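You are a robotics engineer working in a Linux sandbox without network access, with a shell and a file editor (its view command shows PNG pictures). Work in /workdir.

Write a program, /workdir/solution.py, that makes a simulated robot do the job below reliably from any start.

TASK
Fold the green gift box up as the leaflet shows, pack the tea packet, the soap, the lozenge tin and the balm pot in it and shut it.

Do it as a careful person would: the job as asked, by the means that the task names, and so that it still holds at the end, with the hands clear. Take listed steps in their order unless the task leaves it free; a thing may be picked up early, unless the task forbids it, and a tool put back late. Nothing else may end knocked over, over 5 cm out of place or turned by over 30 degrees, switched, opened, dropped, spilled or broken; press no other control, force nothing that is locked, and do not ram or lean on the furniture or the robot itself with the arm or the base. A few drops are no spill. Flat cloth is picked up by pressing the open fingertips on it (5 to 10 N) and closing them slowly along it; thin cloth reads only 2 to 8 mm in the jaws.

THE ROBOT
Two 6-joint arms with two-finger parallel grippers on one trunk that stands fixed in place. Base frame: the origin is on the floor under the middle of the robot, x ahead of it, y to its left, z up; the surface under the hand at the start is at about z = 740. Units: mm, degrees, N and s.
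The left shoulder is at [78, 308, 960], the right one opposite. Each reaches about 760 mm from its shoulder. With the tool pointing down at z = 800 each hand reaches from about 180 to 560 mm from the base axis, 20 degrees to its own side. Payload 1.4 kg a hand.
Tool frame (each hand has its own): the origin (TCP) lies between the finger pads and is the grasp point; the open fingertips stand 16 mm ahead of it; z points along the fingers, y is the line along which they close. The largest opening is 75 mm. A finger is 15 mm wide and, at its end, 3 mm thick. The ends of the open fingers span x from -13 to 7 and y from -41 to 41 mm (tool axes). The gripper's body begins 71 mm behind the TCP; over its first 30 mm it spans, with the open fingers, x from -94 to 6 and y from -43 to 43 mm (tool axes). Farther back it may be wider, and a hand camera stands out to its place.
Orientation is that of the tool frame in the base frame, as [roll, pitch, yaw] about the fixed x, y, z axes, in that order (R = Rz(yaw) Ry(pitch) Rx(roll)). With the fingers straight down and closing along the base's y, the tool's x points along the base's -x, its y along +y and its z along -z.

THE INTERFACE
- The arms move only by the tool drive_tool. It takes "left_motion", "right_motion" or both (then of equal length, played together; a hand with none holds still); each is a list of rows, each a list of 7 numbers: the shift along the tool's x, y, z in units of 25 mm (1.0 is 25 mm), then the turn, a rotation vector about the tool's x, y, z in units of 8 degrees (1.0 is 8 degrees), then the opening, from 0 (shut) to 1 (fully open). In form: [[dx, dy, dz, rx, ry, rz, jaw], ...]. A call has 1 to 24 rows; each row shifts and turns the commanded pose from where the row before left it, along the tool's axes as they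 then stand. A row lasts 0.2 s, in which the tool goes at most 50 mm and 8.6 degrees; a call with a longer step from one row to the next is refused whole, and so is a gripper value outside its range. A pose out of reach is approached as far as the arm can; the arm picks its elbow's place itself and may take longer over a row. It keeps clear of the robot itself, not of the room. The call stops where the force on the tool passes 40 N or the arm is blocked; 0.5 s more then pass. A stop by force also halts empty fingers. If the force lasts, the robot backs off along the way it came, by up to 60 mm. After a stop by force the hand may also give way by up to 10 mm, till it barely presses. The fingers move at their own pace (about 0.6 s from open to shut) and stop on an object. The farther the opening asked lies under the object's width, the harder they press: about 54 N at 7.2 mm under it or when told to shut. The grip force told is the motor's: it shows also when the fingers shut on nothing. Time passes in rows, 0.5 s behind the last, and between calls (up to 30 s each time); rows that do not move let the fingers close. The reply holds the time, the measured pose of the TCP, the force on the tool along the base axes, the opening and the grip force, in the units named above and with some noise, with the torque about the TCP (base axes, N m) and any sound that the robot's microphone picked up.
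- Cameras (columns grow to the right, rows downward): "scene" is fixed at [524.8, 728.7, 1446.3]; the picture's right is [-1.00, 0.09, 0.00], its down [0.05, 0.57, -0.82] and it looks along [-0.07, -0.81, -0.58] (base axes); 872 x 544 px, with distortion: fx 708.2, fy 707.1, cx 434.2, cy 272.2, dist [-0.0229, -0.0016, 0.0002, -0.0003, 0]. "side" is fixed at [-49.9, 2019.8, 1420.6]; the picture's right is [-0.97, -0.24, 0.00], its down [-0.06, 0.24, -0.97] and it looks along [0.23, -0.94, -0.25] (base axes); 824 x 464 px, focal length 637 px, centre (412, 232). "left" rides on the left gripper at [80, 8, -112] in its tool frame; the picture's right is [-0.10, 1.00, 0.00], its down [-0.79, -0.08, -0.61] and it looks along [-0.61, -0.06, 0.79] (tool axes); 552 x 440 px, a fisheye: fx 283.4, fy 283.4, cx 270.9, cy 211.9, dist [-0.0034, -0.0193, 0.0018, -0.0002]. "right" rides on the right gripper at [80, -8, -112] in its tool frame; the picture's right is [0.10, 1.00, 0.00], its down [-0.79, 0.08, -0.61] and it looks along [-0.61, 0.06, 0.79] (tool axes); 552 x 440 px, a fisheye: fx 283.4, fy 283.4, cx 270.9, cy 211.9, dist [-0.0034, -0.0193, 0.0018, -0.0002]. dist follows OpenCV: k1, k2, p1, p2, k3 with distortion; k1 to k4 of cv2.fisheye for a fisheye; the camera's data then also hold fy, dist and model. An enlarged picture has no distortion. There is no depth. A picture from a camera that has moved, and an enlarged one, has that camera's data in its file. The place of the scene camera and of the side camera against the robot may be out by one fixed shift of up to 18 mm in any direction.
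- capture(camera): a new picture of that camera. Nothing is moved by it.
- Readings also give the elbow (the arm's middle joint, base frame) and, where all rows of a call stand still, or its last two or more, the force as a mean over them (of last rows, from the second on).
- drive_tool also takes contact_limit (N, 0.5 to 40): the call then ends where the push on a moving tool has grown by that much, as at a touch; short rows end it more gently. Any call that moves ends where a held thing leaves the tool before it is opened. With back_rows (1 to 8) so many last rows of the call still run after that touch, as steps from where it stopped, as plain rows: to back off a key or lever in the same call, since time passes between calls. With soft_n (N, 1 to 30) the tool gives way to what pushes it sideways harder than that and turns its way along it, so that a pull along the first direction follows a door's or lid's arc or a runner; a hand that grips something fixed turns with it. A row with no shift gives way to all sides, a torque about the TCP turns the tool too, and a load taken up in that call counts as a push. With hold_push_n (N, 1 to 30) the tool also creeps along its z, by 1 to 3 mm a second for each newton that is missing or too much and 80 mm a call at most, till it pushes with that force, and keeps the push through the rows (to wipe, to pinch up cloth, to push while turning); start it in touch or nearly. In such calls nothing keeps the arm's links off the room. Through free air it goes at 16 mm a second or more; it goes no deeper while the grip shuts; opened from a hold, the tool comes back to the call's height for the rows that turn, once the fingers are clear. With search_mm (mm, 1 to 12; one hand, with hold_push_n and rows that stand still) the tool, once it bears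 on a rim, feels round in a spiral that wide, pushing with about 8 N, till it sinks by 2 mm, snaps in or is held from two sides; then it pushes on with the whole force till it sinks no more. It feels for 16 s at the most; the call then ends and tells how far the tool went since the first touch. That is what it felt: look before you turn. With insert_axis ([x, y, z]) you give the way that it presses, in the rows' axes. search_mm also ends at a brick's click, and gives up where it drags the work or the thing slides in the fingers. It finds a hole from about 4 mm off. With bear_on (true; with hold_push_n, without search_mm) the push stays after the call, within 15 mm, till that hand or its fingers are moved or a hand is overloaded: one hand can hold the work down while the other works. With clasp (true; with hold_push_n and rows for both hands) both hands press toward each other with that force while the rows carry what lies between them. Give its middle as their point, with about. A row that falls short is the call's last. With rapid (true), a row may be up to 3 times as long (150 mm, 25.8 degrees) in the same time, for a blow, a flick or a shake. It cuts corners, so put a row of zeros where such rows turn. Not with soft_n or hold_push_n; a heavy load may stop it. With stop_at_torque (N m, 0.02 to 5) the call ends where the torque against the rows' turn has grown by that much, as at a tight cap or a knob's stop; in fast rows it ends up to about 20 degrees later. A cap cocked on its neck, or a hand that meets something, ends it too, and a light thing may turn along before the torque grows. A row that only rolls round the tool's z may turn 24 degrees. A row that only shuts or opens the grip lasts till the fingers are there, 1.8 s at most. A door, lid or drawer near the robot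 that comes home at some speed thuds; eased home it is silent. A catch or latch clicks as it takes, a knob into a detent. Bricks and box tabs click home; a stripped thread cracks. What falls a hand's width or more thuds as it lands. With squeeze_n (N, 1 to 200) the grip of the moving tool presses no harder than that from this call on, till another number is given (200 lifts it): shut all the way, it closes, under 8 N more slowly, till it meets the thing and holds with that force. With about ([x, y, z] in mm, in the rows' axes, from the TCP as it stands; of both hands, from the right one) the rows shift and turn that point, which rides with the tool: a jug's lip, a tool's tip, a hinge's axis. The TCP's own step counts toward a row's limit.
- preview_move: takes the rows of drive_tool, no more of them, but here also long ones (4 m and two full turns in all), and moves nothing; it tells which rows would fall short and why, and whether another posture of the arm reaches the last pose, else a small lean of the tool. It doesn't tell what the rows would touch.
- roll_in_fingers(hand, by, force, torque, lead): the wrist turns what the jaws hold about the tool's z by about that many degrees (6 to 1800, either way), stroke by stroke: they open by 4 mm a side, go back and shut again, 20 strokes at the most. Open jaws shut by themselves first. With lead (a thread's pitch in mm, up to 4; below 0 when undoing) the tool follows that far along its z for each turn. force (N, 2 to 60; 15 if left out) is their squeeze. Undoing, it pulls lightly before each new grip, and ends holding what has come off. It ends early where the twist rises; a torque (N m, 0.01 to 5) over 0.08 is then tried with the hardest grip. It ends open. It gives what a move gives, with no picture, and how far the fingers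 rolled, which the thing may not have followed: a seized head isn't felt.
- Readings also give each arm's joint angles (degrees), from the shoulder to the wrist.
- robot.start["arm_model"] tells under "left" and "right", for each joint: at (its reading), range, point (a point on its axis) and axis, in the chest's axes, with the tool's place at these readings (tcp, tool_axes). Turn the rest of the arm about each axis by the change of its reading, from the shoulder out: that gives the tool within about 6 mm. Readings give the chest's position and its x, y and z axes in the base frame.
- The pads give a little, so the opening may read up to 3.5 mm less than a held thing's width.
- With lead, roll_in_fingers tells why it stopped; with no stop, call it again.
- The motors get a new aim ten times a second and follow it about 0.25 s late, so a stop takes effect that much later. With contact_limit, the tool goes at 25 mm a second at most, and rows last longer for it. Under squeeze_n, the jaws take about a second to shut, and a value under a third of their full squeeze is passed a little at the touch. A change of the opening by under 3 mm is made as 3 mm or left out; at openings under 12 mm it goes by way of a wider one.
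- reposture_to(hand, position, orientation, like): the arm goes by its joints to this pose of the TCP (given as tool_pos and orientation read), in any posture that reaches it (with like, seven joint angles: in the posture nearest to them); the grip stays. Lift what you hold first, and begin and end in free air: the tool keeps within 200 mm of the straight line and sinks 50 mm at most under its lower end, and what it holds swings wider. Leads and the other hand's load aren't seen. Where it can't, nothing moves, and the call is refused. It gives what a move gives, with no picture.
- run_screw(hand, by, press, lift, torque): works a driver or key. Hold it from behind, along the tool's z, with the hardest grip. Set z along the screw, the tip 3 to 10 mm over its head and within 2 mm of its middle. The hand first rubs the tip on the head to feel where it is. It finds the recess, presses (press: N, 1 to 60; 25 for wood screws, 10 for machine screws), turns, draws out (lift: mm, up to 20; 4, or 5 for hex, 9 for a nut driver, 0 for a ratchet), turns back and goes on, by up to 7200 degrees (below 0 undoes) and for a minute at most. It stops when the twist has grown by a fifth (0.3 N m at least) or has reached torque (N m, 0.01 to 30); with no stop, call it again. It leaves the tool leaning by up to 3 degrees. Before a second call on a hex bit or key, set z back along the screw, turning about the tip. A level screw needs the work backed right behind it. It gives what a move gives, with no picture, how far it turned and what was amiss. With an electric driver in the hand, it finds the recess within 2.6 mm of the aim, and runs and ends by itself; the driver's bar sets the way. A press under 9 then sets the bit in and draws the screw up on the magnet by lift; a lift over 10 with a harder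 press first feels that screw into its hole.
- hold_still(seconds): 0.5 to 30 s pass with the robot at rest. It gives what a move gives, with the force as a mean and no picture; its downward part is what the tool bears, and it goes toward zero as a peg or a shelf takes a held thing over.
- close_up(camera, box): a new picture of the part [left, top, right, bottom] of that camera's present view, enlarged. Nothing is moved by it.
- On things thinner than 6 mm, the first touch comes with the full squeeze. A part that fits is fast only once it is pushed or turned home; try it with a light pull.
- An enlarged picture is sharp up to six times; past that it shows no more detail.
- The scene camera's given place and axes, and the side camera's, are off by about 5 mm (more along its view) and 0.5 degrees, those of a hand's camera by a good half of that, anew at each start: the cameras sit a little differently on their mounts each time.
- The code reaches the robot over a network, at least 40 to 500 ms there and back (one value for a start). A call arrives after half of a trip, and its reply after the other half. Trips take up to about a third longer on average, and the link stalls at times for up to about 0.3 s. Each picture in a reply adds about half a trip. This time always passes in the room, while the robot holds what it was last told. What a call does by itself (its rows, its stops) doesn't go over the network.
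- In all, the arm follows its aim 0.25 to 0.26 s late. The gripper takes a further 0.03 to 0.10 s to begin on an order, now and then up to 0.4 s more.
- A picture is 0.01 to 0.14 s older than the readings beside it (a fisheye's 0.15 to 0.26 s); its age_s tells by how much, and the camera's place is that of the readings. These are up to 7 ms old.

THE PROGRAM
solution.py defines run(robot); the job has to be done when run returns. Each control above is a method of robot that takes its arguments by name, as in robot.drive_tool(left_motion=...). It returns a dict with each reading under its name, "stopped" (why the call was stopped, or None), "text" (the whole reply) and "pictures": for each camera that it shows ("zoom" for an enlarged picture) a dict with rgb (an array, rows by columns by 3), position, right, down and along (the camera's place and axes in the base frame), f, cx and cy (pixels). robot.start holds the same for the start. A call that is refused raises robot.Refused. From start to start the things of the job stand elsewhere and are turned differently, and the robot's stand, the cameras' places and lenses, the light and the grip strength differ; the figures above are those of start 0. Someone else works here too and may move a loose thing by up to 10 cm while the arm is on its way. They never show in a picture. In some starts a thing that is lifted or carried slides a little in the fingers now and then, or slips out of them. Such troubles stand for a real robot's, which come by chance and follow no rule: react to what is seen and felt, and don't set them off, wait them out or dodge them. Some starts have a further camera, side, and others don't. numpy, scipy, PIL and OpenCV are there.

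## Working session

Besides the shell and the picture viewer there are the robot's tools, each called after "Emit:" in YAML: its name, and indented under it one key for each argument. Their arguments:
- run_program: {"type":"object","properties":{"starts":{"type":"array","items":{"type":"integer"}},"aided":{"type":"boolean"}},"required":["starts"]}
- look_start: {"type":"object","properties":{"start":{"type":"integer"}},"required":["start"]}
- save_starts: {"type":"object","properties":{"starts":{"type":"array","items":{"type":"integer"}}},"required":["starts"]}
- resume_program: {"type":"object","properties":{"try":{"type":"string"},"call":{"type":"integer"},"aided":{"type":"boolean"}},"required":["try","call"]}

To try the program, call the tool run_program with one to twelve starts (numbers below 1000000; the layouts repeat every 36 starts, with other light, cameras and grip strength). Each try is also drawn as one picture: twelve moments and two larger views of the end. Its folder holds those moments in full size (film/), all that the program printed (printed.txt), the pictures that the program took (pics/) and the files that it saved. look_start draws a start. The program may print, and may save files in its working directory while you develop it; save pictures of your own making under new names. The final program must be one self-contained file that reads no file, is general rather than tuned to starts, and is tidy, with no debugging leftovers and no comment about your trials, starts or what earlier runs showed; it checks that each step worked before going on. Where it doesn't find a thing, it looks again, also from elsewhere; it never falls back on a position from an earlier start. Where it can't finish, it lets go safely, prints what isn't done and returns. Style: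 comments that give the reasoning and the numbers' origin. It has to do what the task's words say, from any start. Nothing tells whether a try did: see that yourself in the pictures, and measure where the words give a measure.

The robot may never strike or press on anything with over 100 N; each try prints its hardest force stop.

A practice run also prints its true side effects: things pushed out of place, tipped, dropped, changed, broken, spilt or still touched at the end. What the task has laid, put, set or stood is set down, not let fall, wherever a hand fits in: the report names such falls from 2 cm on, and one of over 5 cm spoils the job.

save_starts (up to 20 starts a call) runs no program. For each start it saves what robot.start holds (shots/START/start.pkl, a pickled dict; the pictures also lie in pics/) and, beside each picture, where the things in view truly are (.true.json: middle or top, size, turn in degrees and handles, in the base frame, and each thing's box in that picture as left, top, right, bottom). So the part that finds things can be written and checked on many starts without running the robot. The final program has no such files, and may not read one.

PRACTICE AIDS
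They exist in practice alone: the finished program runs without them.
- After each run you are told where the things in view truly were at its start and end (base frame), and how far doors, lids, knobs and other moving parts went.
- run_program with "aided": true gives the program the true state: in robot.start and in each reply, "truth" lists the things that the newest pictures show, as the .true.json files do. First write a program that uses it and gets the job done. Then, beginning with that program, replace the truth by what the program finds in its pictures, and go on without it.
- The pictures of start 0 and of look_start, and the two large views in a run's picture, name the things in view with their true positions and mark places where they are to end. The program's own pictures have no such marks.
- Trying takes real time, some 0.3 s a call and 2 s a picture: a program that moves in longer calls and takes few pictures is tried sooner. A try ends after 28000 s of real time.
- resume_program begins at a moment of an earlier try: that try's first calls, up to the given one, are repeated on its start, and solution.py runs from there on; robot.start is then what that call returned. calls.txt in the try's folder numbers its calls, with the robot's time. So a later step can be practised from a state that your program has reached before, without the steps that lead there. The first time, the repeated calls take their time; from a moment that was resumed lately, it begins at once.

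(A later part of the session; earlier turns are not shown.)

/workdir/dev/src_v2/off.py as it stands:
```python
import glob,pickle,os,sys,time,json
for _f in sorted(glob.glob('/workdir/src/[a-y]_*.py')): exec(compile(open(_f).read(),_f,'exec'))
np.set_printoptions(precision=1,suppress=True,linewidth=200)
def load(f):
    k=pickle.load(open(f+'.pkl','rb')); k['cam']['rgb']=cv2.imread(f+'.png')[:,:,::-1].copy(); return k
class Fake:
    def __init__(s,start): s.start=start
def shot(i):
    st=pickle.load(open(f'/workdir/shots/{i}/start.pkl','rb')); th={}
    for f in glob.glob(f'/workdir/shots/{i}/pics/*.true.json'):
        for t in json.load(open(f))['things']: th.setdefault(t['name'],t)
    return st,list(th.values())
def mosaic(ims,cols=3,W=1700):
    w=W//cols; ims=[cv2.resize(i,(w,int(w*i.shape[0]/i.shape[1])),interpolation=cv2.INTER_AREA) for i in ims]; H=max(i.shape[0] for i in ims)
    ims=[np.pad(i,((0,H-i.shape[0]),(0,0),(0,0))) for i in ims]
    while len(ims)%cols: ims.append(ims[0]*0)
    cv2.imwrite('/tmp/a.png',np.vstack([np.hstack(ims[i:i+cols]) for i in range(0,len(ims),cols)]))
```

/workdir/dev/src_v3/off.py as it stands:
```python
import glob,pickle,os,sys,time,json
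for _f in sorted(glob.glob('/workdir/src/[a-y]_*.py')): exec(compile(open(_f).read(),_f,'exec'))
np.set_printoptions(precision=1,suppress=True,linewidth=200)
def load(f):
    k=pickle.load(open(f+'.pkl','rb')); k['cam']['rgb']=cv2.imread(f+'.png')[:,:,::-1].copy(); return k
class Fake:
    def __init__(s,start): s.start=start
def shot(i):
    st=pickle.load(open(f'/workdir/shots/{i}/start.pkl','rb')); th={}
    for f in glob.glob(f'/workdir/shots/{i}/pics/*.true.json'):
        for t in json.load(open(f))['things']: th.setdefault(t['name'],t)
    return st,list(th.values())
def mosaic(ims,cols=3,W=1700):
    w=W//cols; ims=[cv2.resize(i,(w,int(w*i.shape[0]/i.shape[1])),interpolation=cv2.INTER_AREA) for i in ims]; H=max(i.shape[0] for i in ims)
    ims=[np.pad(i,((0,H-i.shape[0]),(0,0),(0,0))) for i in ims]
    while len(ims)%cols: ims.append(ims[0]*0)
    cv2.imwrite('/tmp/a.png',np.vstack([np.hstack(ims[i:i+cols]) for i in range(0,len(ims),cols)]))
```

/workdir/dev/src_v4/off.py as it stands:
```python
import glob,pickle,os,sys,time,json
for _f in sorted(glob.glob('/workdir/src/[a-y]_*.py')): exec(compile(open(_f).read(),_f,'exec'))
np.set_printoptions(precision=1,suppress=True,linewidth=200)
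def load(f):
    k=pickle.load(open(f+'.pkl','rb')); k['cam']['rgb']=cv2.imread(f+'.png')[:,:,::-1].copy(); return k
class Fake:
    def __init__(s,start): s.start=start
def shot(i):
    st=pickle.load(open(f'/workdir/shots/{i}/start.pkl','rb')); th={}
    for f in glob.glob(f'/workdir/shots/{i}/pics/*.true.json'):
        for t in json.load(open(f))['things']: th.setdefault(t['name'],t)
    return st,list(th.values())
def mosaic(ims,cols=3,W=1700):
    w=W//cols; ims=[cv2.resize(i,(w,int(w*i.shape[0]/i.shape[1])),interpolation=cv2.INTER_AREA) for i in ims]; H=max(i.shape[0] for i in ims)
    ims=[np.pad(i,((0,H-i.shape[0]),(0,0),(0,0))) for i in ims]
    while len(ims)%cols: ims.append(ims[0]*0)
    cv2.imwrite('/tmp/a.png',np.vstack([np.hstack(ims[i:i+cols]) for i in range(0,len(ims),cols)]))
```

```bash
        """Travel to a way point in the base frame."""
        self.rig.move(arm, *self.rig.route(arm, way, self.clearance()), speed=45)

    def play(self, arm, *ways, **options):
        self.rig.move(arm, *(placed(self.box.pose, way) for way in ways), **options)

    def hover(self, arm, way):
        """Go above a way point with open fingers, and check the box from there."""
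        way, before = placed(self.box.pose, way), self.box.outline()
        self.go(arm, lifted(way._replace(jaw=WIDE), self.clearance() - way.pose[2, 3]))
        self.look(arm)
        if np.linalg.norm(self.box.outline() - before, axis=1).max() > 20:
            raise Setback("the box is not as it was seen before")

    def land(self, arm, way):
        self.play(arm, way, speed=25)
        self.rig.settle(arm)

    def park(self, arm):
        """Take a hand out of the other's way and out of the scene camera's view of the work."""
        rest = leaning(arm, arm.points[0] * [1, 1, 0] + [230, 60 if arm is self.left else -130, TABLE + 200])
        if gap(arm.way.pose, rest.pose)[0] > 1:
            self.go(arm, rest)

    def view(self, arm, target, roll=0.0, tilt=0, height=110.0):
        """Bring the hand's camera to where it looks at a point of the base frame."""
        over = np.linalg.norm((target - arm.points[0])[:2]) - 560   # an easy reach
        self.go(arm, leaning(arm, target + UP * height - arm.outward(target) * max(over, 0), roll, tilt))

    def look(self, *arms, scene=False):
        """Bring the box's state up to date; search wider, and from above, where it isn't found."""
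        if self.box.look(*arms, scene=scene):
            return
        self.box.expect_place(doubt=40)
        if self.box.look(*arms, scene=True):
            return
        self.withdraw()
        for roll in (0, 70, -70):
            self.view(self.right, self.at(0, 60), roll, height=220)
            if self.box.look(self.right, scene=True):
                raise Setback("the box had to be searched for")
        raise Trouble("the box is lost from sight")

    def withdraw(self):
        """Let go and take both hands away."""
        for arm in self.rig.arms:
            free = Way(arm.pose, min(WIDE, arm.width + 20))
            rise = max(0.0, self.clearance() - free.pose[2, 3])
            with suppress(Setback):
                self.rig.move(arm, free, free, lifted(free, rise), speed=20)
        for arm in self.rig.arms:
            with suppress(Setback):
                self.park(arm)

    def achieve(self, done, action, tries):
        """Repeat an action until it is seen to have worked."""
        for _ in range(tries):
            if done():
                return
            try:
                action()
            except Setback as setback:
                print("Trying again:", setback)
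                self.withdraw()
                self.box.expect_place(doubt=15)
                with suppress(Setback):
                    self.view(self.right, self.at(0, 30), height=170)
                    self.look(self.right, scene=True)
        if not done():
            raise Trouble(f"it did not come right in {tries} tries")

    def overviews(self):
        """Pictures of the table: the scene camera's, then the hands' from above."""
        yield self.box.capture()
        for arm in self.rig.arms:
            self.park(arm)
        yield self.box.capture()
        for inward in (200, 50, 320):
            for arm in self.rig.arms:
                x, y, _ = arm.points[0]
                self.view(arm, np.array([x + 360, y - np.sign(y) * inward, TABLE]), height=220)
                yield self.box.capture(arm)
                self.park(arm)

    def locate(self, *goods):
        """Find goods that lie anywhere before the robot."""
        for picture in self.overviews():
            found = {good.name: find_good([picture], good, np.array([420, 0, BOARD]), 380) for good in goods}
            self.lying.update({name: pose for name, pose in found.items() if pose is not None})
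            goods = [good for good in goods if found[good.name] is None]
            if not goods:
                return
        raise Trouble(f"the {goods[0].name} is not to be seen")

    def survey(self):
        """Find the blank, the goods and the free part of the table."""
        box = self.box
        if not any(box.find_flat_blank(picture) > 0.3 and box.learn([picture]) for picture in self.overviews()):
            raise Trouble("the blank is not to be seen")
        # Views in several postures of the wrists teach the hands' errors.
        for arm, views in ((self.right, ((0, 120, 0, 0), (60, 0, 75, 0), (60, 180, -75, 25))),
                           (self.left, ((60, -170, 0, 0), (0, -150, -60, 0)))):
            self.park(self.other(arm))
            for x, y, roll, tilt in views:
                with suppress(Setback):
                    self.view(arm, self.at(x, y), roll, tilt)
                    self.look(arm)
        self.park(self.left)
        self.locate(*GOODS)
        self.park(self.left)
        picture = box.capture()
        box.learn([picture])
        normal, edge = find_edge(picture, box.outline())
        # Free is the strip between the table's edge and the far side of the blank
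        # or the goods, up to the board, which ends 55 mm from a thing's middle.
        self.table = np.array([normal, np.cross(UP, normal)]).T
        blank = box.outline() @ self.table
        goods = np.array([pose[:3, 3] for pose in self.lying.values()]) @ self.table
        self.room = (np.array([edge, blank[:, 1].min() - 60]),
                     np.array([max(blank[:, 0].max(), goods[:, 0].max()) + 10, goods[:, 1].min() - 55]))

    def other(self, arm):
        return self.left if arm is self.right else self.right

    def slack(self, places, plan):
        """For each place of the box, the millimetres to spare in reach and room.

        A plan gives for each arm the way points that it has to reach.
        """
        slacks, low = [], []
        for arm, ways in plan.items():
            for way in ways:
                slacks.append(arm.slack(places @ way.pose, arm.strain(placed(self.box.pose, way))))
                tips = apply(way.pose, [pad(side, way.jaw + 10) for side in (1, -1)])
                low += [tip for tip in tips if tip[2] < 10]

        def spots(points):
            return (np.array(points) @ places[:, :3, :3].transpose(0, 2, 1) + places[:, None, :3, 3]) @ self.table

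        # Flaps may hang over the table's edge; the base, the lid's middle and fingertips may not.
        borne = spots([*corners((-70, 70), (-70, 70), [0]), (0, 250, 0), *low])
        whole = spots([*apply(inv(self.box.pose), self.box.outline()), *low])
        return np.min([*slacks, (borne - self.room[0]).min((1, 2)), (self.room[1] - whole).min((1, 2))], 0)

    def arrange(self, *needs):
        """Move the box, if need be, to where one plan of each need can be carried out.

        A need is a dict of plans. Gives the key of the first need's best plan.
        """
        def slack(places):
            return np.min([np.max([self.slack(places, plan) for plan in need.values()], 0) for need in needs], 0)

        here = self.box.pose[None]
        if slack(here) < 6:
            steps = np.array(corners(range(-180, 181, 12), range(-180, 181, 12), range(-70, 71, 5)))
            places = lying(*(steps + self.box.state[Tracker.PLACE]).T)
            room = self.slack(places, {})
            roomy = room >= min(0, room.max() - 15)
            places, spare = places[roomy], slack(places[roomy])
            best = (np.minimum(spare, 25) - 0.03 * np.linalg.norm(steps[roomy] * [1, 1, 2], axis=1)).argmax()
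            if spare[best] > slack(here) + 8:   # a smaller gain is lost in the move's own error
                self.move_box(places[best])
        return max(needs[0], key=lambda key: min(20, self.slack(self.box.pose[None], needs[0][key])))

    def move_box(self, goal):
        """Draw the box over the table: under two fingertips, or by its side once goods are in it."""
        arm, box = self.right, self.box
        if self.packed:
            holds = [Way(hand((87, 0, 28), side * X), 30) for side in (1, -1)]
        else:
            holds = [Way(hand((0, 10, HALF), (cos(angle), sin(angle), 0)), WIDE) for angle in range(0, 360, 30)]
        free = max(holds, key=lambda way: arm.slack(np.array([box.pose, goal]) @ way.pose).min()
                   - abs(arm.posture(between(box.pose, goal, 0.5) @ way.pose)[5]) / 3)
        # The pads grip the card better than the table does, which takes 0.75 of the press.
        held, pull = (free._replace(jaw=0), 1.0) if self.packed else (free._replace(force=-6 * UP), 4.5)
        self.park(self.left)
        self.go(arm, placed(box.pose, lifted(free, 8)))
        self.play(arm, free, free, held, held, squeeze_n=20)
        force = held.force + pull * unit((goal - box.pose)[:3, 3])
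        self.rig.move(arm, placed(goal, held)._replace(force=force), speed=12, spin=3)
        box.expect_place(arm.pose @ inv(held.pose), 12)
        self.play(arm, free, free, lifted(free, 50), lifted(free._replace(jaw=WIDE), 110))
        self.look(arm, scene=True)


E
cat > f_fold.py <<'E'
# --------------------------------------------------------------------------
# Folding
# --------------------------------------------------------------------------

def set_after(peak):
    """The angle that a crease keeps of the largest one it had: about half, and 0.6 if held there."""
    return max(0.0, 0.53 * (peak - 4))


def astride(fold, side):
    """Makes way points with one fingertip `foot` mm inside a crease and the other beyond it."""
    panel = PANELS[fold]
    # Off the middle, the broad side of the fingers passes between the front ears.
    hinge = panel.hinge + HALF * UP + (22 * X if "front" in lineage(fold) else 0)

    def way(foot, tilt, width, press=0.0):
        return stand(hinge - foot * panel.out, panel.out, tilt, width, side, press)

    return way


# Which way the tool's y points where it matters: clear of the ears, and of the tuck.
SIDES = {"front": [1], "top": [1], "inner": [1], "right wing": [1], "left wing": [-1]}
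# The tray's folds once the tabs are home, as measured on the folded box.
TRAY = {"front": 89.6, "top": 84, "inner": 96, "right side": 89.3, "left side": 89.3,
        "right front ear": 90, "left front ear": 90}


class Folder(Bench):
    """The ways of folding the card. Each ends with a look at what it has done."""

    def flap(self, fold):
        """A flap's length, and its angle to the table."""
        panel = PANELS[fold]
        if fold == "inner":
            return 47.5, self.box.angle("top") + self.box.angle("inner")
        if fold == "front":   # the finger meets the far crease of the wall's top
            return 53.0, self.box.angle("front") + 4
        return ((panel.outline - panel.hinge[:2]) @ panel.out[:2]).max(), self.box.angle(fold)

    def straddle(self, fold, foot, tilt):
        """Get the box to where the right hand can tilt astride a crease; gives its way maker."""
        ways = [astride(fold, side) for side in SIDES.get(fold, (1, -1))]
        return self.arrange({way: {self.right: [lifted(way(foot, 0, WIDE), 70), way(foot, 0, WIDE, 20),
                                                way(foot, tilt, 50, 20)]} for way in ways})

    def see_flap(self, fold, angle, doubt):
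        """Look at a flap that has been worked on; what hangs on it may have been bent too."""
        self.box.expect_place()
        for other in FOLDS:
            if fold in lineage(other):
                self.box.expect(other, doubt=8)
        self.box.expect(fold, angle, doubt)
        self.look(self.right, scene=True)

    def pinch(self, fold, most):
        """Turn a flap up, to `most` degrees, between a finger on its parent and one behind its edge.

        A low flap only comes up a little and slips off, but keeps a part of
        that, so each pinch gets a better hold than the one before.
        """
        arm, press = self.right, 20.0   # twice the squeeze, so that the inner fingertip stays put
        way = self.straddle(fold, 25, 32)
        length, start = self.flap(fold)
        edge = length * max(0, cos(start))
        low = start < 10   # then the outer fingertip has to bear on the table to catch the edge
        first = -2.5 if low else 2
        foot = min(WIDE - edge - (6 if low else 3), 0.85 * length)
        wide = way(foot if low else min(foot, WIDE - edge - 15), first, WIDE)
        self.hover(arm, wide)
        self.land(arm, lifted(wide, 6))
        landed = way(foot, first, WIDE, press)
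        landed = landed._replace(at=TIP) if low else landed
        self.play(arm, lifted(landed, 4), *bearing(landed, press), speed=10)
        width, jaw = foot + edge, foot + edge - 32
        self.play(arm, way(foot, first, width, press)._replace(jaw=jaw, at=landed.at), squeeze_n=9)
        # While the edge sticks to the pad, tilting the hand about the inner fingertip
        # turns the flap. Once it leads the hand by 50 degrees it slides, and the jaws shut.
        ways, tilt, lead = [arm.way._replace(pose=inv(self.box.pose) @ arm.way.pose)], 4, start
        while tilt < 40 and (lead < 56 or tilt < 24):
            if not arm.reaches(placed(self.box.pose, way(foot, tilt + 4, width, press))):
                break
            tilt += 4
            lead = asin(min(0.95, sin(start - first) + foot * (sin(tilt) - sin(first)) / length))
            width = min(width, foot * cos(tilt) + length * cos(lead))
            ways.append(way(foot, tilt, width - 4, press)._replace(jaw=jaw))
        self.play(arm, *ways)
        peak = tilt + lead
        if lead > 46 or (lead > 30 and arm.width < jaw + 2):
            # The card and the pads' give take 5 mm of the opening.
            least = np.clip(foot * cos(tilt) + length * cos(most - tilt) + 5, 9, max(9, arm.width))
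            self.play(arm, *(way(foot, tilt, w, press) for w in np.linspace(arm.width, least, 8)[1:]), squeeze_n=20)
            peak = tilt + acos((arm.width - 5 - foot * cos(tilt)) / length)
        opening = np.linspace(arm.width, WIDE, int((WIDE - arm.width) / 15) + 2)
        self.play(arm, *(way(foot, tilt, w, 6) for w in opening), way(foot, tilt, WIDE),
                  lifted(way(foot - 8, tilt, WIDE), 15), lifted(way(20, tilt / 2, WIDE), length + 15),
                  lifted(way(foot, 0, WIDE), length + 50))
        kept = (start + set_after(peak)) / 2
        if fold == "inner":   # the stiffer crease next to it takes a sixth
            self.box.expect("top", kept / 6, 4)
            kept *= 5 / 6
        self.see_flap(fold, kept, 8 + abs(set_after(peak) - start) / 4)

    def flatten(self, fold, tilt):
        """Lay a half raised flap over onto its parent, so that it springs back to upright.

        The hand's `tilt` sets how low the outer fingertip holds it.
        """
        arm = self.right
        length, start = self.flap(fold)
        foot = length + 7
        way = self.straddle(fold, foot, 26)
        wide = way(min(foot, WIDE - length * cos(start) - 15), 6, WIDE)
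        self.hover(arm, wide)
        self.land(arm, lifted(wide, 6))
        self.play(arm, lifted(way(foot, 8, WIDE), 4), *bearing(way(foot, 8, WIDE), 18), speed=10)
        self.play(arm, *(way(foot, 24, width, 18) for width in range(62, 19, -6)), squeeze_n=25)
        if tilt < 24:
            self.play(arm, way(foot, tilt, 22, 18), way(foot, tilt, 22, 18)._replace(at=TIP))
        self.rig.wait(4)
        self.play(arm, way(foot, 24, 20, 10), *(way(foot, 24, width, 8) for width in range(30, 76, 9)),
                  way(foot, 16, WIDE), lifted(way(40, 12, WIDE), 20), lifted(way(40, 0, WIDE), length + 50))
        self.see_flap(fold, 90, 8)

    def fold_ear(self, fold, hold, release):
        """Take an ear by its faces and roll the wrist about its upright crease.

        It is held at 165 degrees for `hold` seconds, and let go at `release`
        degrees, since bending it back any farther would undo the crease.
        """
        arm, box, panel = self.right, self.box, PANELS[fold]
        inward = -np.sign(panel.hinge[0]) * X
        corner = -86.3 * inward + panel.hinge[1] * Y
        up = -down(inward, 90 - np.clip(box.angle(panel.parent), 87, 90))
        axis = up * np.cross(panel.out, inward)[2]
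        length, start = self.flap(fold)
        # The wrist's range leaves one way round for each ear: the fingers' broad
        # side points to the tip of a right ear, and to the crease of a left one.
        ahead, radius = (-panel.out, 30) if fold.startswith("right") else (panel.out, length - 4)
        flat = hand(corner + 22 * up + radius * panel.out, np.cross(ahead, up), -up)

        def way(angle, jaw=0.0, press=0.0):
            # Pressing down through the ear keeps the box from turning along.
            pose = turn(axis * angle, corner) @ flat
            return Way(pose, jaw, -press * UP, apply(inv(pose), corner - panel.out * max(0, angle) * 0.3))

        self.arrange({fold: {arm: [lifted(way(start), 60), way(80), way(165, 0, 14)]}})
        self.hover(arm, way(start))
        start = box.angle(fold)
        self.land(arm, way(start, 40))
        self.play(arm, way(start), squeeze_n=40)
        self.play(arm, *(way(angle, 0, 6 + angle / 20) for angle in np.linspace(start, 165, 14)))
        self.rig.wait(hold)
        self.play(arm, *(way(angle, 0, (angle - 70) / 8) for angle in np.linspace(150, release, 4)),
                  way(release), way(release, 30), way(release, 30),
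                  lifted(way(release, 30), 45), lifted(way(release, WIDE), 80))
        box.expect_place(doubt=15)
        box.expect(panel.parent)
        box.expect(fold, 80, 20)
        self.look(arm, scene=True)

    def crease_top(self):
        """Crease the wall's top, which is too narrow to yield before the inner wall does.

        The fingertips clamp the 6 mm strip right at the table, like a folding brake, and tip it.
        """
        arm, press = self.right, 22.0
        way = self.straddle("top", 10, 40)
        self.hover(arm, way(18, 2, WIDE))
        self.land(arm, lifted(way(18, 2, WIDE), 6))
        self.play(arm, *bearing(way(18, 2, WIDE), press), speed=10)
        self.play(arm, way(18, 10, 50, press), way(18, 10, 30, press), squeeze_n=200)
        for _ in range(3):
            self.play(arm, way(18, 0, 24, press), way(8, 0, 12, press), way(1, 0, 2, press)._replace(jaw=0), speed=6)
            upright = arm.width < 2.5   # only the card's thickness is left between the pads
            self.play(arm, way(1, 15 if upright else 40, 2, 14)._replace(jaw=0))
            self.play(arm, way(4, 15, 14), lifted(way(18, 0, 34), 3))
            if upright:
                break
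            self.play(arm, *bearing(way(18, 0, 34), press), speed=10)
        self.play(arm, way(18, 0, 34), lifted(way(15, 0, 60), 90), lifted(way(15, 0, WIDE), 100))
        self.box.expect("inner", 40)
        self.see_flap("top", 50, 8)

    def roll_front(self):
        """Stand the front wall up and roll the inner wall over the ears, with the left hand.

        One fingertip follows the wall's outside while the other leads the inner
        wall over and down; the right hand holds the base meanwhile.
        """
        left, right, box = self.left, self.right, self.box
        start = box.angle("front")

        def ways(aside):
            def way(front, radius, lean, width, force=(0, 0), off=2.0):
                at = pad(1, width)
                point = PANELS["front"].hinge + 10 * X - radius * down(Y, 90 - front) + off * down(Y, -front)
                # Leaning sideways gives the reach that is lost as the hand comes upright.
                tilt = aside * max(0, 1 - lean / 30)
                pose = hand(point, -down(Y, lean + 90), down(Y, lean) * cos(tilt) - X * sin(tilt), at)
                return Way(pose, width, (0, *force), at)

            return [way(start, 85, 52, 52, off=9), way(start, 37, 52, 52, off=9), way(start + 5, 37, 52, 45),
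                    way(70, 37, 42, 45, (2, 0)), way(90, 37, 30, 45, (4, 0)), way(90, 37, 0, 42, (4, -2)),
                    way(90, 26, 0, 31, (2, -4)), way(90, 17, 0, 19, (1, -4)), way(90, 15, 0, 8, (0, -2)),
                    way(90, 15, 0, 8)._replace(jaw=0),
                    way(90, 15, 0, 30, off=12), way(90, 70, 0, 50, off=22), way(70, 130, 20, WIDE, off=22)]

        pin = stand(np.array([18, 30, HALF]), -Y, 30, 14, 1, 16)
        aside = self.arrange({aside: {left: ways(aside), right: [pin]} for aside in (30, 40)})
        first, *rest = ways(aside)
        self.go(right, placed(box.pose, lifted(pin, 8)))
        self.play(right, *bearing(pin, 16))
        box.expect_place(doubt=4)
        self.hover(left, first)
        self.land(left, first)
        for way in rest:   # the pause after each lets the soft arm catch up
            self.play(left, way, speed=12, squeeze_n=30)
        self.play(right, lifted(pin, 0), lifted(pin, 60))
        self.park(right)
        box.expect_place()
        box.watch_creases("front", "top")
        for fold, angle in TRAY.items():
            box.expect(fold, angle)
        self.look(left, scene=True)
        self.park(left)

    def press_tabs(self):
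        """Press on the wall's top, which takes about 20 N to click the tabs into their slots."""
        arm = self.right
        end = np.array([-2.5, 0, 14.8])   # the middle of the fingers' ends, which slope by 12 degrees
        ways = {side: Way(hand((0, -72, WALL + 2), side * X, -UP, end) @ turn((0, 12, 0), end), 3, -24 * UP, end)
                for side in (1, -1)}
        way = ways[self.arrange({side: {arm: [lifted(way, 40), way]} for side, way in ways.items()})]
        self.hover(arm, way)
        self.land(arm, lifted(way, 8))
        self.play(arm, *bearing(way, 24))
        self.play(arm, lifted(way, 0), lifted(way._replace(jaw=WIDE), 60))
        self.box.expect_place(doubt=4)
        self.look(arm, scene=True)

    def crease_back(self):
        """Break the crease of the back wall by tipping the empty tray over it.

        Otherwise a push on the lid would bend only the lid's own crease.
        """
        arm, hinge = self.right, PANELS["back"].hinge
        first = hand((0, -72.6, 24), -Y, down(-X, 33))

        def way(angle, jaw=0.0):
            pose = turn(-X * angle, hinge) @ first
            return Way(pose, jaw, -1.5 * sin(angle) * UP, apply(inv(pose), hinge))

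        self.arrange({"back": {arm: [lifted(way(0), 60), way(0), way(40), way(78)]}})
        self.hover(arm, way(0))
        self.land(arm, way(0, 45))
        self.play(arm, way(0), squeeze_n=30)
        tipping = [way(angle) for angle in np.linspace(0, 78, 12)]
        self.play(arm, *tipping)
        self.rig.wait(8)
        self.play(arm, *tipping[::-1], way(0), way(0, 45), way(0, 45), lifted(way(0, 45), 50), lifted(way(0, WIDE), 90))
        self.box.expect_place(doubt=10)
        self.box.expect("back", 32, 10)   # the lid's weight takes a few degrees
        self.box.expect("lid")
        self.look(arm, scene=True)

    def shut_lid(self):
        """Wipe the back wall and the lid over with the right hand; the left leads the tuck in."""
        left, right, box = self.left, self.right, self.box

        def finger(y, z, lean, push=0.0):
            return Way(hand((0, y, z), -Y, down(Y, lean)), 3, push * Y)

        def wiper(back, lid, radius=62, push=0.0, pull=0.0, off=0.0):
            # One fingertip is on the lid, `radius` from its crease; the other trails
            # it to the middle of the back wall and holds that upright.
            angles = [{"back": back, "lid": lid}.get(fold, 0) for fold in FOLDS]
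            pose = panel_poses(np.eye(4), angles)[NAMES.index("lid")]
            point = apply(pose, PANELS["lid"].hinge + (0, radius, -2 - off))
            span = (0, 77, 32) - point
            lean = min(50, heading(span[1], -span[2]) % 360)
            width = np.clip(min(np.linalg.norm(span), (point[2] - 30) / sin(lean)), 3, WIDE)
            at = pad(1, width)
            tool = hand(point, down(-Y, lean + 90), down(-Y, lean) * cos(25) - X * sin(25), at)
            return Way(tool, width, pose[:3, 2] * push - pull * Y, at)

        back, lid = box.angle("back"), box.angle("lid")
        keys = [(back, lid, 120, 0, 0, 20), (back + 5, lid, 120, 0.3, 0, 0), (85, lid, 95, 1, 0, 0),
                (90, max(25, lid), 65, 1.6, 0, 0), (90, max(52, lid), 62, 1.8, 0, 0), (90, 66, 62, 1.8, 0.5, 0)]
        behind, fence = wiper(back, lid, 185, off=20), finger(-80, 25, 45)
        # The side of the finger pushes the tuck level over the front wall.
        leading = [finger(y, z, 20, push) for y, z, push in (
            (-108, 72, 0), (-101, 71, 0), (-94, 70, 0.2), (-88, 68, 0.5), (-82, 66, 1), (-76, 63, 1.5),
            (-70, 62, 2), (-65, 61, 2.5), (-60, 61, 3))]
        self.arrange({"lid": {right: [behind, wiper(90, 90), *(wiper(*key) for key in keys)],
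                              left: [fence, leading[-1]]}})
        self.park(left)
        self.go(right, placed(box.pose, behind))
        self.land(right, wiper(*keys[0]))
        self.hover(left, finger(-95, 25, 45))
        self.play(left, finger(-90, 50, 45))
        self.land(left, fence)   # it keeps the box from sliding away
        for a, b in zip(keys, keys[1:]):
            self.play(right, *(wiper(*key) for key in np.linspace(a, b, 5)[1:]), speed=12)
        self.play(left, finger(-120, 35, 45), finger(-115, 72, 20))
        self.rig.settle(left)
        for lefts, rights in (
                (leading, [wiper(90, 68, 62, 1.8, pull) for pull in np.linspace(0.5, 2, 9)]),
                ([finger(-62, 56, 20, 3)], [wiper(90, lid, 62, lid / 4 - 15, 2) for lid in np.linspace(68, 82, 6)]),
                ([finger(-70, 56, 20, 1), finger(-95, 60, 20)], [wiper(90, 85, 62, 5, 1.5)])):
            self.rig.move_both({left: [placed(box.pose, way) for way in lefts],
                                right: [placed(box.pose, way) for way in rights]}, speed=8)
        self.play(right, wiper(90, 90, 62, 6, 1.5), wiper(90, 90, 62, 10, 1.5), speed=8)
        self.rig.wait(15)   # the creases settle, and then the tuck's friction holds the lid
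        free = wiper(90, 90)._replace(pose=shift(0, 10, 8) @ wiper(90, 90).pose)
        self.play(right, wiper(90, 90), free, lifted(free, 90))
        self.play(left, finger(-110, 130, 30)._replace(jaw=WIDE))
        box.watch_creases("back", "lid", "right side", "left side")
        box.expect_place(doubt=10)
        for fold in ("back", "lid", "tuck", "right wing", "left wing"):
            box.expect(fold, 90)
        self.park(right)
        self.look(left, scene=True)


E
cat > g_job.py <<'E'
# --------------------------------------------------------------------------
# Packing, and the whole job
# --------------------------------------------------------------------------

def grip(good, tilt):
    """The open hand across a thing's width, in the thing's axes, 4 mm above its foot."""
    return Way(hand((-5, 0, 4), Y, down(X, tilt)), good.size[1] + 20)


def place_of(good, yaw=0):
    return shift(*good.place, HALF) @ turn(UP * yaw)


class Job(Folder):
    def pick_turn(self, good, arm, tilt):
        """The best way round to take a thing as it lies, and the slack that leaves."""
        length, width, _ = good.size
        feet = np.array([self.lying[good.name] @ turn(UP * yaw) for yaw in range(0, 360, 180 if length > width else 15)])
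        way = grip(good, tilt)
        slack = np.minimum(arm.slack(feet @ way.pose), arm.slack(feet @ lifted(way, 65).pose))
        best = (np.minimum(slack, 25) - np.abs(arm.posture(feet @ way.pose)[:, 5]) / 20).argmax()
        return feet[best], slack[best]

    def packing_plans(self, good):
        """The hands, tilts and turns with which a thing can be both taken and put in."""
        # Past 30 degrees the hand's camera would come down on the box's side.
        slacks = {(arm, tilt): self.pick_turn(good, arm, tilt)[1]
                  for tilt in (15, 22, 8, 30) for arm in (self.right, self.left)}
        least = min(8, max(slacks.values()))
        return {(arm, tilt, yaw): {arm: [lifted(placed(place_of(good, yaw), grip(good, tilt)), height)
                                         for height in (0, 65)]}
                for (arm, tilt), slack in slacks.items() if slack >= least for yaw in (0, 180)}

    def see_good(self, good, arm, near, reach):
        """A thing's pose from a hand's picture and the scene camera's, or None."""
        around = near + np.array(corners(*[(-reach - 40, reach + 40)] * 2, [0]))
        return find_good([self.box.capture(arm), self.box.close_up(around)], good, near, reach)

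    def pack(self, good):
        """Take a thing from where it lies and set it down at its place in the box."""
        rig, box, width = self.rig, self.box, good.size[1]
        if good.name not in self.lying:
            self.locate(good)
        waiting = [good] + [other for other in GOODS if other is not good and other.name in self.lying]
        arm, tilt, yaw = self.arrange(*map(self.packing_plans, waiting))
        way = grip(good, tilt)
        self.park(self.other(arm))
        foot = self.pick_turn(good, arm, tilt)[0]
        self.go(arm, lifted(placed(foot, way._replace(jaw=WIDE)), 65))
        seen = self.see_good(good, arm, foot[:3, 3], 30)
        if seen is None:
            del self.lying[good.name]
            raise Setback(f"the {good.name} is not where it was")
        self.lying[good.name] = seen
        foot, slack = self.pick_turn(good, arm, tilt)
        if slack < -5:
            raise Setback(f"the {good.name} lies otherwise than it seemed")

        del self.lying[good.name]   # from here on it has to be searched for if anything goes wrong
        take = placed(foot, way)
        rig.move(arm, *rig.route(arm, lifted(take, 25), take.pose[2, 3] + 45), speed=25)
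        rig.settle(arm)
        rig.move(arm, take, speed=10)
        held = way._replace(jaw=0)
        rig.move(arm, placed(foot, held), squeeze_n=good.squeeze)
        if not width - 6 < arm.width < width + 4:
            raise Setback(f"the fingers missed the {good.name}")

        put = placed(box.pose @ place_of(good, yaw), held)
        over = lifted(put, WALL + 14)
        rig.move(arm, *rig.route(arm, over, over.pose[2, 3]), speed=25, holding=True)
        rig.settle(arm, holding=True)
        box.look(arm)
        put = placed(box.pose @ place_of(good, yaw), held)
        rig.move(arm, lifted(put, WALL + 10), lifted(put, 24), speed=12, holding=True)
        rig.settle(arm, holding=True)
        rig.move(arm, put, put._replace(force=-2 * UP), speed=6, holding=True)
        # The fingers open only 4 mm a side, to stay clear of the walls and the other goods.
        free = Way(arm.pose, width + 8)
        rig.move(arm, free, free, free, lifted(free, WALL), speed=15)
        rig.move(arm, lifted(free._replace(jaw=WIDE), 90))
        box.expect_place(doubt=3)
        self.look(arm)
        seen = self.see_good(good, arm, self.at(*good.place, HALF), 30)
        if seen is not None:
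            inside = inv(box.pose) @ seen
            if fits_place(good, inside):
                self.packed[good.name] = inside
            else:
                self.lying[good.name] = seen

    def raise_flap(self, fold, least, tilt):
        """Bring a side or a wing to stand by itself at `least` degrees."""
        def action():
            if self.box.angle(fold) < 50:
                self.pinch(fold, 135)
            else:
                self.flatten(fold, tilt)

        self.achieve(lambda: self.box.angle(fold) >= least, action, 12)

    def lift_flap(self, fold, least):
        """Bring a flap to `least` degrees and not far beyond."""
        self.achieve(lambda: self.flap(fold)[1] >= least,
                     lambda: self.pinch(fold, 2 * max(least + 3, self.flap(fold)[1] + 10)), 12)

    def fold_sides(self):
        # The flat ears keep a side from being laid over any farther than gives 85 degrees.
        for fold in ("right side", "left side"):
            self.raise_flap(fold, 79, 24)

    def fold_ears(self, ends=("front", "back")):
        # A front ear has to end in the slit of the double wall; a back ear that
        # stands out would jam the back wall.
        for end in ends:
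            least, hold, release = (76, 2, 92) if end == "front" else (87, 12, 106)
            for fold in (f"right {end} ear", f"left {end} ear"):
                self.achieve(lambda: self.box.angle(fold) >= least, lambda: self.fold_ear(fold, hold, release), 5)

    def front_stands(self):
        return self.box.angle("front") > 84 and self.flap("inner")[1] > 168

    def fold_front(self):
        box = self.box
        if box.locked:
            return
        if box.angle("front") < 10:
            self.lift_flap("inner", 50)
            self.achieve(lambda: box.angle("top") >= 40, self.crease_top, 4)
        self.lift_flap("front", 42)
        self.achieve(self.front_stands, self.roll_front, 4)
        self.achieve(lambda: self.rig.clicks >= 2, self.press_tabs, 3)
        for fold, angle in TRAY.items():
            box.expect(fold, angle, 0.3)
        box.locked.update(TRAY)

    def fold_lid_flaps(self):
        # The wings have to lean in to miss the sides. The tuck is left springy:
        # pressing on the front wall from inside, it is what keeps the lid shut.
        for fold in ("right wing", "left wing"):
            self.raise_flap(fold, 90, 4)
        self.lift_flap("tuck", 50)
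        self.fold_ears(["back"])
        self.achieve(lambda: self.box.angle("back") >= 24, self.crease_back, 3)

    def pack_goods(self):
        for good in GOODS:
            self.achieve(lambda: good.name in self.packed, lambda: self.pack(good), 6)

    def shut(self):
        self.achieve(lambda: self.box.angle("back") > 84 and self.box.angle("back") + self.box.angle("lid") > 176,
                     self.shut_lid, 4)
        self.park(self.left)

    def steps(self):
        return [("find the blank and the goods", self.survey),
                ("fold the sides up", self.fold_sides),
                ("fold the ears in", self.fold_ears),
                ("fold the front wall and lock its tabs", self.fold_front),
                ("fold the lid's flaps", self.fold_lid_flaps),
                ("pack the goods", self.pack_goods),
                ("shut the box", self.shut)]


def fits_place(good, pose):
    """Whether a thing (box's axes) leaves room for the others and for the lid's flaps."""
    outline = apply(pose, good_outline(good)[0])[:, :2]
    return (np.abs(outline - good.place) < np.divide(good.size[:2], 2) + (9, 7)).all()


E
sed -i 's/^from collections import namedtuple/from collections import namedtuple\nfrom contextlib import suppress/' a_core.py
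python3 - <<'E'
s=open('/workdir/src/d_goods.py').read()
s=s.replace('"name size tints place"','"name size tints place squeeze"').replace('(38, 30))','(38, 30), 8)').replace('(-38, -26))','(-38, -26), 15)').replace('(38, -28))','(38, -28), 15)').replace('(-38, 32))','(-38, 32), 15)')
open('/workdir/src/d_goods.py','w').write(s)
E
cat > t7.py <<'E'
# plan-only walk through all steps on the saved starts
from off import *
class Stop(Exception): pass
_arr=Bench.arrange
def arrange(self,*needs):
    t=time.time(); self.moved=''; k=_arr(self,*needs); s=self.slack(self.box.pose[None],needs[0][k])[0]
    raise Stop(f'{s:.0f}{self.moved}'+(f'{k[0].name[0]}{k[1]}' if isinstance(k,tuple) else ''))
Bench.arrange=arrange
def mv(self,goal): self.box.expect_place(goal); self.moved='>(%d,%d,%d)'%tuple(self.box.state[:3]%[1e9,-1e9,360])
Bench.move_box=mv
for n in('park','view','look'): setattr(Bench,n,lambda *a,**k:None)
for i in map(int,sys.argv[1:]):
    st,th=shot(i); j=Job(Fake(st)); j.box.capture=lambda arm=None:j.box.prepare(st['pictures']['scene']); T={t['name']:t for t in th}
    j.locate=lambda *g:j.lying.update({x.name:shift(*T[x.name]['centre'][:2],BOARD)@turn(UP*T[x.name]['yaw']) for x in g})
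    j.survey(); out=[]; t0=time.time()
    def do(tag,f,*a,**ang):
        try: f(*a)
        except Stop as e: out.append(f'{tag}:{e}')
        for k,v in ang.items(): j.box.expect(k.replace('_',' '),v)
    for s in('right','left'): do(s[0]+'s',j.pinch,s+' side',135,**{s+'_side':60}); do('f',j.flatten,s+' side',24,**{s+'_side':84})
    for e in('right front','left front','right back','left back'): do('ear',j.fold_ear,e+' ear',1,90,**{e+' ear':88})
    do('inn',j.pinch,'inner',100,inner=45,top=10); do('top',j.crease_top,top=50); do('fro',j.pinch,'front',90,front=45); do('roll',j.roll_front,**TRAY); do('tab',j.press_tabs)
    for s in('right','left'): do(s[0]+'w',j.pinch,s+' wing',135,**{s+'_wing':60}); do('f',j.flatten,s+' wing',4,**{s+'_wing':98})
    do('tuc',j.pinch,'tuck',110,tuck=55); do('tip',j.crease_back,back=32)
    for g in GOODS: do(g.name[0],j.pack,g); del j.lying[g.name]
    do('shut',j.shut_lid)
    print(i,np.round(np.r_[j.room]),*[o for o in out if '>' in o or int(re.search(r':(-?\d+)',o)[1])<6 or o[1]==':' and o[0]!='f'],f'{time.time()-t0:.0f}s',flush=True)
E
python3 t7.py 0 1 2 3 5 6 7 13 18 20 26 31 32
```

```text
0 [ 300. -588.  639.   -0.] rs:25>(439,-282,175) roll:27>(403,-222,180) t:38>(391,-198,175)r15 s:38r30 l:26l30 b:38r22 shut:29>(391,-174,180) 2s
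1 [ 320. -523.  747.   68.] rs:26>(476,-240,197) ear:27>(440,-240,192) roll:27>(416,-216,182) t:45>(416,-192,172)r15 s:45r30 l:26l30 b:45r22 shut:27>(416,-156,182) 4s
2 [ -13. -748.  496. -248.] ls:27>(477,-245,161) ear:26>(441,-281,176) roll:19>(405,-233,181) t:29>(393,-221,161)r15 s:29r22 l:26l30 b:29r22 shut:15>(393,-197,181) 5s
3 [ 301. -651.  683.  -35.] rs:26>(486,-247,168) ear:26>(438,-259,178) roll:28>(414,-211,183) rw:24>(438,-151,193) t:26>(426,-115,188)r15 s:25l30 l:26l15 b:26r22 3s
5 [ 285. -572.  681.   -1.] ear:26>(465,-287,154) ear:25>(429,-287,169) roll:25>(381,-239,179) t:35>(369,-215,169)r15 s:38r22 l:28l30 b:38r15 shut:30>(369,-191,179) 3s
6 [ 273. -632.  639.  -25.] ls:27>(467,-222,171) ear:25>(431,-222,181) rw:26>(443,-198,186) t:53>(431,-174,176)r15 s:62r30 l:27l30 b:66r15 shut:27>(407,-162,181) 3s
7 [ 277. -593.  695.  -15.] rs:31>(462,-195,207) ear:27>(426,-195,202) roll:29>(426,-183,192) t:35>(402,-135,182)r15 s:27l30 l:28l15 b:35r30 3s
13 [ 260. -596.  606.  -16.] roll:25>(366,-233,184) rw:25>(378,-221,179) t:37r15 s:61r15 l:26r30 b:57r15 shut:29>(366,-197,179) 1s
18 [ 246. -599.  533.  -27.] rs:5>(375,-251,176) f:17>(363,-251,176) top:25>(363,-275,176) roll:25>(363,-251,176) rw:10>(375,-251,176) lw:29>(363,-251,171) t:33>(363,-227,166)r15 s:50r22 l:25l30 b:51r15 shut:26>(339,-215,176) 2s
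20 [ 120. -573.  445.   51.] ear:27>(257,-274,181) ear:19>(305,-226,171) t:27r8 s:34r22 l:21r22 b:34r15 1s
26 [ 299. -668.  699.  -44.] rs:26>(483,-249,202) ear:25>(447,-249,187) roll:26>(423,-213,182) rw:23>(423,-129,197) t:27r15 s:12l30 l:21l22 b:27r30 shut:30>(423,-129,187) 1s
31 [ 280. -582.  691.  -18.] ear:26>(426,-194,204) roll:26>(426,-182,194) rw:27>(426,-134,194) t:48r22 s:6l30 l:28l30 b:50r30 shut:34>(426,-134,184) 1s
32 [ 116. -251.  493.  357.] ear:-52>(132,-184,105) ear:-65>(192,-136,175) ear:6>(168,-136,145) ear:24>(192,-148,160) roll:24>(288,-64,160) tip:7>(372,-40,120) t:12l15 s:12l15 l:12l30 b:12r22 shut:16>(312,-40,180) 1s
```

```bash
cd /workdir/src && python3 t4.py | cut -c1-170
```

```text
0 1/2[0.59, 0.59, 0.16] 2/3[0.51, 0.51, 0.17] 2/0[0.65, 0.42] 1/0[0.63] -6 297 -16
1 --[0.08, 0.23, 0.1] --[] --[] 1/0[0.44, 0.44] -7 320 35
2 2/-3[0.6, 0.31, 0.11] BAD26/53[0.28] --[] 6/0[0.41] 31 -13 -4
3 4/-3[0.32, 0.54, 0.19] 2/-6[0.45, 0.45] 6/-3[0.49, 0.49] 3/0[0.4] 4 301 -13
4 1/1[0.6, 0.19, 0.38] 2/1[0.75, 0.17, 0.11] 4/0[0.65, 0.17, 0.13] 2/0[0.61, 0.09, 0.14] 0 275 17
5 2/-3[0.55, 0.55, 0.17] 2/0[0.54, 0.64, 0.2] 5/-4[0.45] 2/0[0.46] -8 285 -10
6 1/-1[0.5, 0.5, 0.13] 3/-1[0.46, 0.29, 0.24] 7/0[0.34, 0.29, 0.24] 1/0[0.42, 0.18, 0.08] 4 279 20
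7 1/2[0.37, 0.12, 0.21] --[] 3/2[0.42, 0.25] 2/0[0.46] 6 277 35
8 3/1[0.55, 0.55, 0.12] 3/2[0.62, 0.36] 3/-0[0.63, 0.4] 3/0[0.58] 6 321 -25
9 3/-1[0.27, 0.07, 0.34] 3/-3[0.46, 0.46, 0.13] BAD14/88[0.37, 0.16] 8/0[0.35, 0.14] 1 271 17
10 10/90[0.57, 0.13, 0.12] BAD93/-1[0.27, 0.35] 10/-88[0.62, 0.36] 4/0[0.49, 0.28] -7 264 -7
11 2/0[0.76, 0.36] 1/-2[0.66, 0.27] 1/-0[0.61, 0.33] 0/0[0.71] -7 278 -10
12 1/2[0.54, 0.54, 0.18] 8/79[0.28, 0.37, 0.22] 4/-3[0.36, 0.22, 0.29] 2/0[0.59, 0.21, 0.23] -1 256 -10
13 1/-1[0.52, 0.18, 0.18] 2/-1[0.51, 0.14, 0.28] 1/-1[0.51, 0.15, 0.29] 0/0[0.53, 0.14, 0.18] -7 260 -10
14 1/1[0.15, 0.28, 0.34] --[0.19, 0.17, 0.2] 1/-7[0.45, 0.17, 0.27] 5/0[0.43, 0.19, 0.16] 4 282 -25
15 2/-0[0.51, 0.51, 0.1] --[0.24] BAD12/81[0.48, 0.25] 3/0[0.48] 0 251 -25
16 3/-2[0.47, 0.26, 0.1] 2/-3[0.51, 0.51, 0.13] 3/4[0.39, 0.26] 3/0[0.35] 3 291 8
17 3/0[0.59, 0.22, 0.58] --[] 1/58[0.4] 2/0[0.59] -5 275 -25
18 2/-0[0.6, 0.6, 0.19] 1/3[0.5, 0.58] 4/2[0.35, 0.16, 0.14] 3/0[0.46, 0.11] -4 243 -7
19 1/1[0.69, 0.19, 0.19] 2/0[0.61, 0.3] 2/-11[0.42, 0.16] 5/0[0.43] -25 310 -22
20 1/0[0.61, 0.16, 0.29] 1/0[0.77, 0.29, 0.36] 1/-0[0.62, 0.36] 1/0[0.57] -3 120 32
21 2/-1[0.67, 0.2, 0.29] 3/-1[0.56, 0.39, 0.12] 5/-1[0.65, 0.32] 1/0[0.78] -1 270 -10
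22 2/1[0.38, 0.2, 0.22] BAD96/-1[0.27, 0.28, 0.23] 3/-1[0.44, 0.2, 0.27] 2/0[0.3, 0.25, 0.2] 2 333 -13
23 2/0[0.6, 0.6, 0.15] 3/0[0.66, 0.67, 0.21] 5/-3[0.46, 0.22, 0.11] 2/0[0.45, 0.12, 0.08] 0 280 35
24 4/0[0.53, 0.17, 0.17] 6/3[0.68, 0.27, 0.15] 4/2[0.48, 0.14, 0.28] 3/0[0.51, 0.17] 4 324 -7
25 1/0[0.67, 0.35] 3/-0[0.53, 0.59, 0.19] 4/0[0.37, 0.37, 0.21] 3/0[0.29, 0.18, 0.09] 0 270 -4
26 2/0[0.49, 0.15, 0.28] BAD12/88[0.57, 0.15, 0.18] 4/1[0.64, 0.17, 0.2] 3/0[0.45, 0.12, 0.18] 6 295 35
27 2/-1[0.6, 0.58, 0.14] 3/4[0.46, 0.28, 0.18] 4/-4[0.42, 0.33, 0.19] 2/0[0.4, 0.22] 30 76 35
28 1/0[0.58, 0.58, 0.19] 3/2[0.66, 0.34] 3/0[0.43, 0.19] 2/0[0.5] 0 306 8
29 2/-0[0.67, 0.18, 0.32] 2/2[0.62, 0.62] 3/-7[0.5, 0.33] 5/0[0.45] -3 283 -1
30 BAD18/-89[0.43, 0.27, 0.23] --[] BAD18/47[0.43] 5/0[0.35] -3 269 -1
31 2/0[0.51, 0.4, 0.15] 2/1[0.55, 0.32, 0.13] 2/-4[0.39, 0.23] 0/0[0.51] 6 277 5
32 1/-0[0.63, 0.44, 0.19] 1/-1[0.66, 0.66, 0.08] 1/-2[0.66, 0.24, 0.24] 1/0[0.6, 0.2, 0.2] -50 112 5
33 1/-0[0.51, 0.54, 0.19] 2/0[0.5, 0.25, 0.5] --[0.19] --[] 0 245 -1
34 --[0.12, 0.11] --[0.12] 3/-1[0.41, 0.3] --[0.24] 4 313 35
35 1/3[0.5, 0.5, 0.13] --[0.24] BAD18/88[0.48] 4/0[0.51] 0 246 23
```

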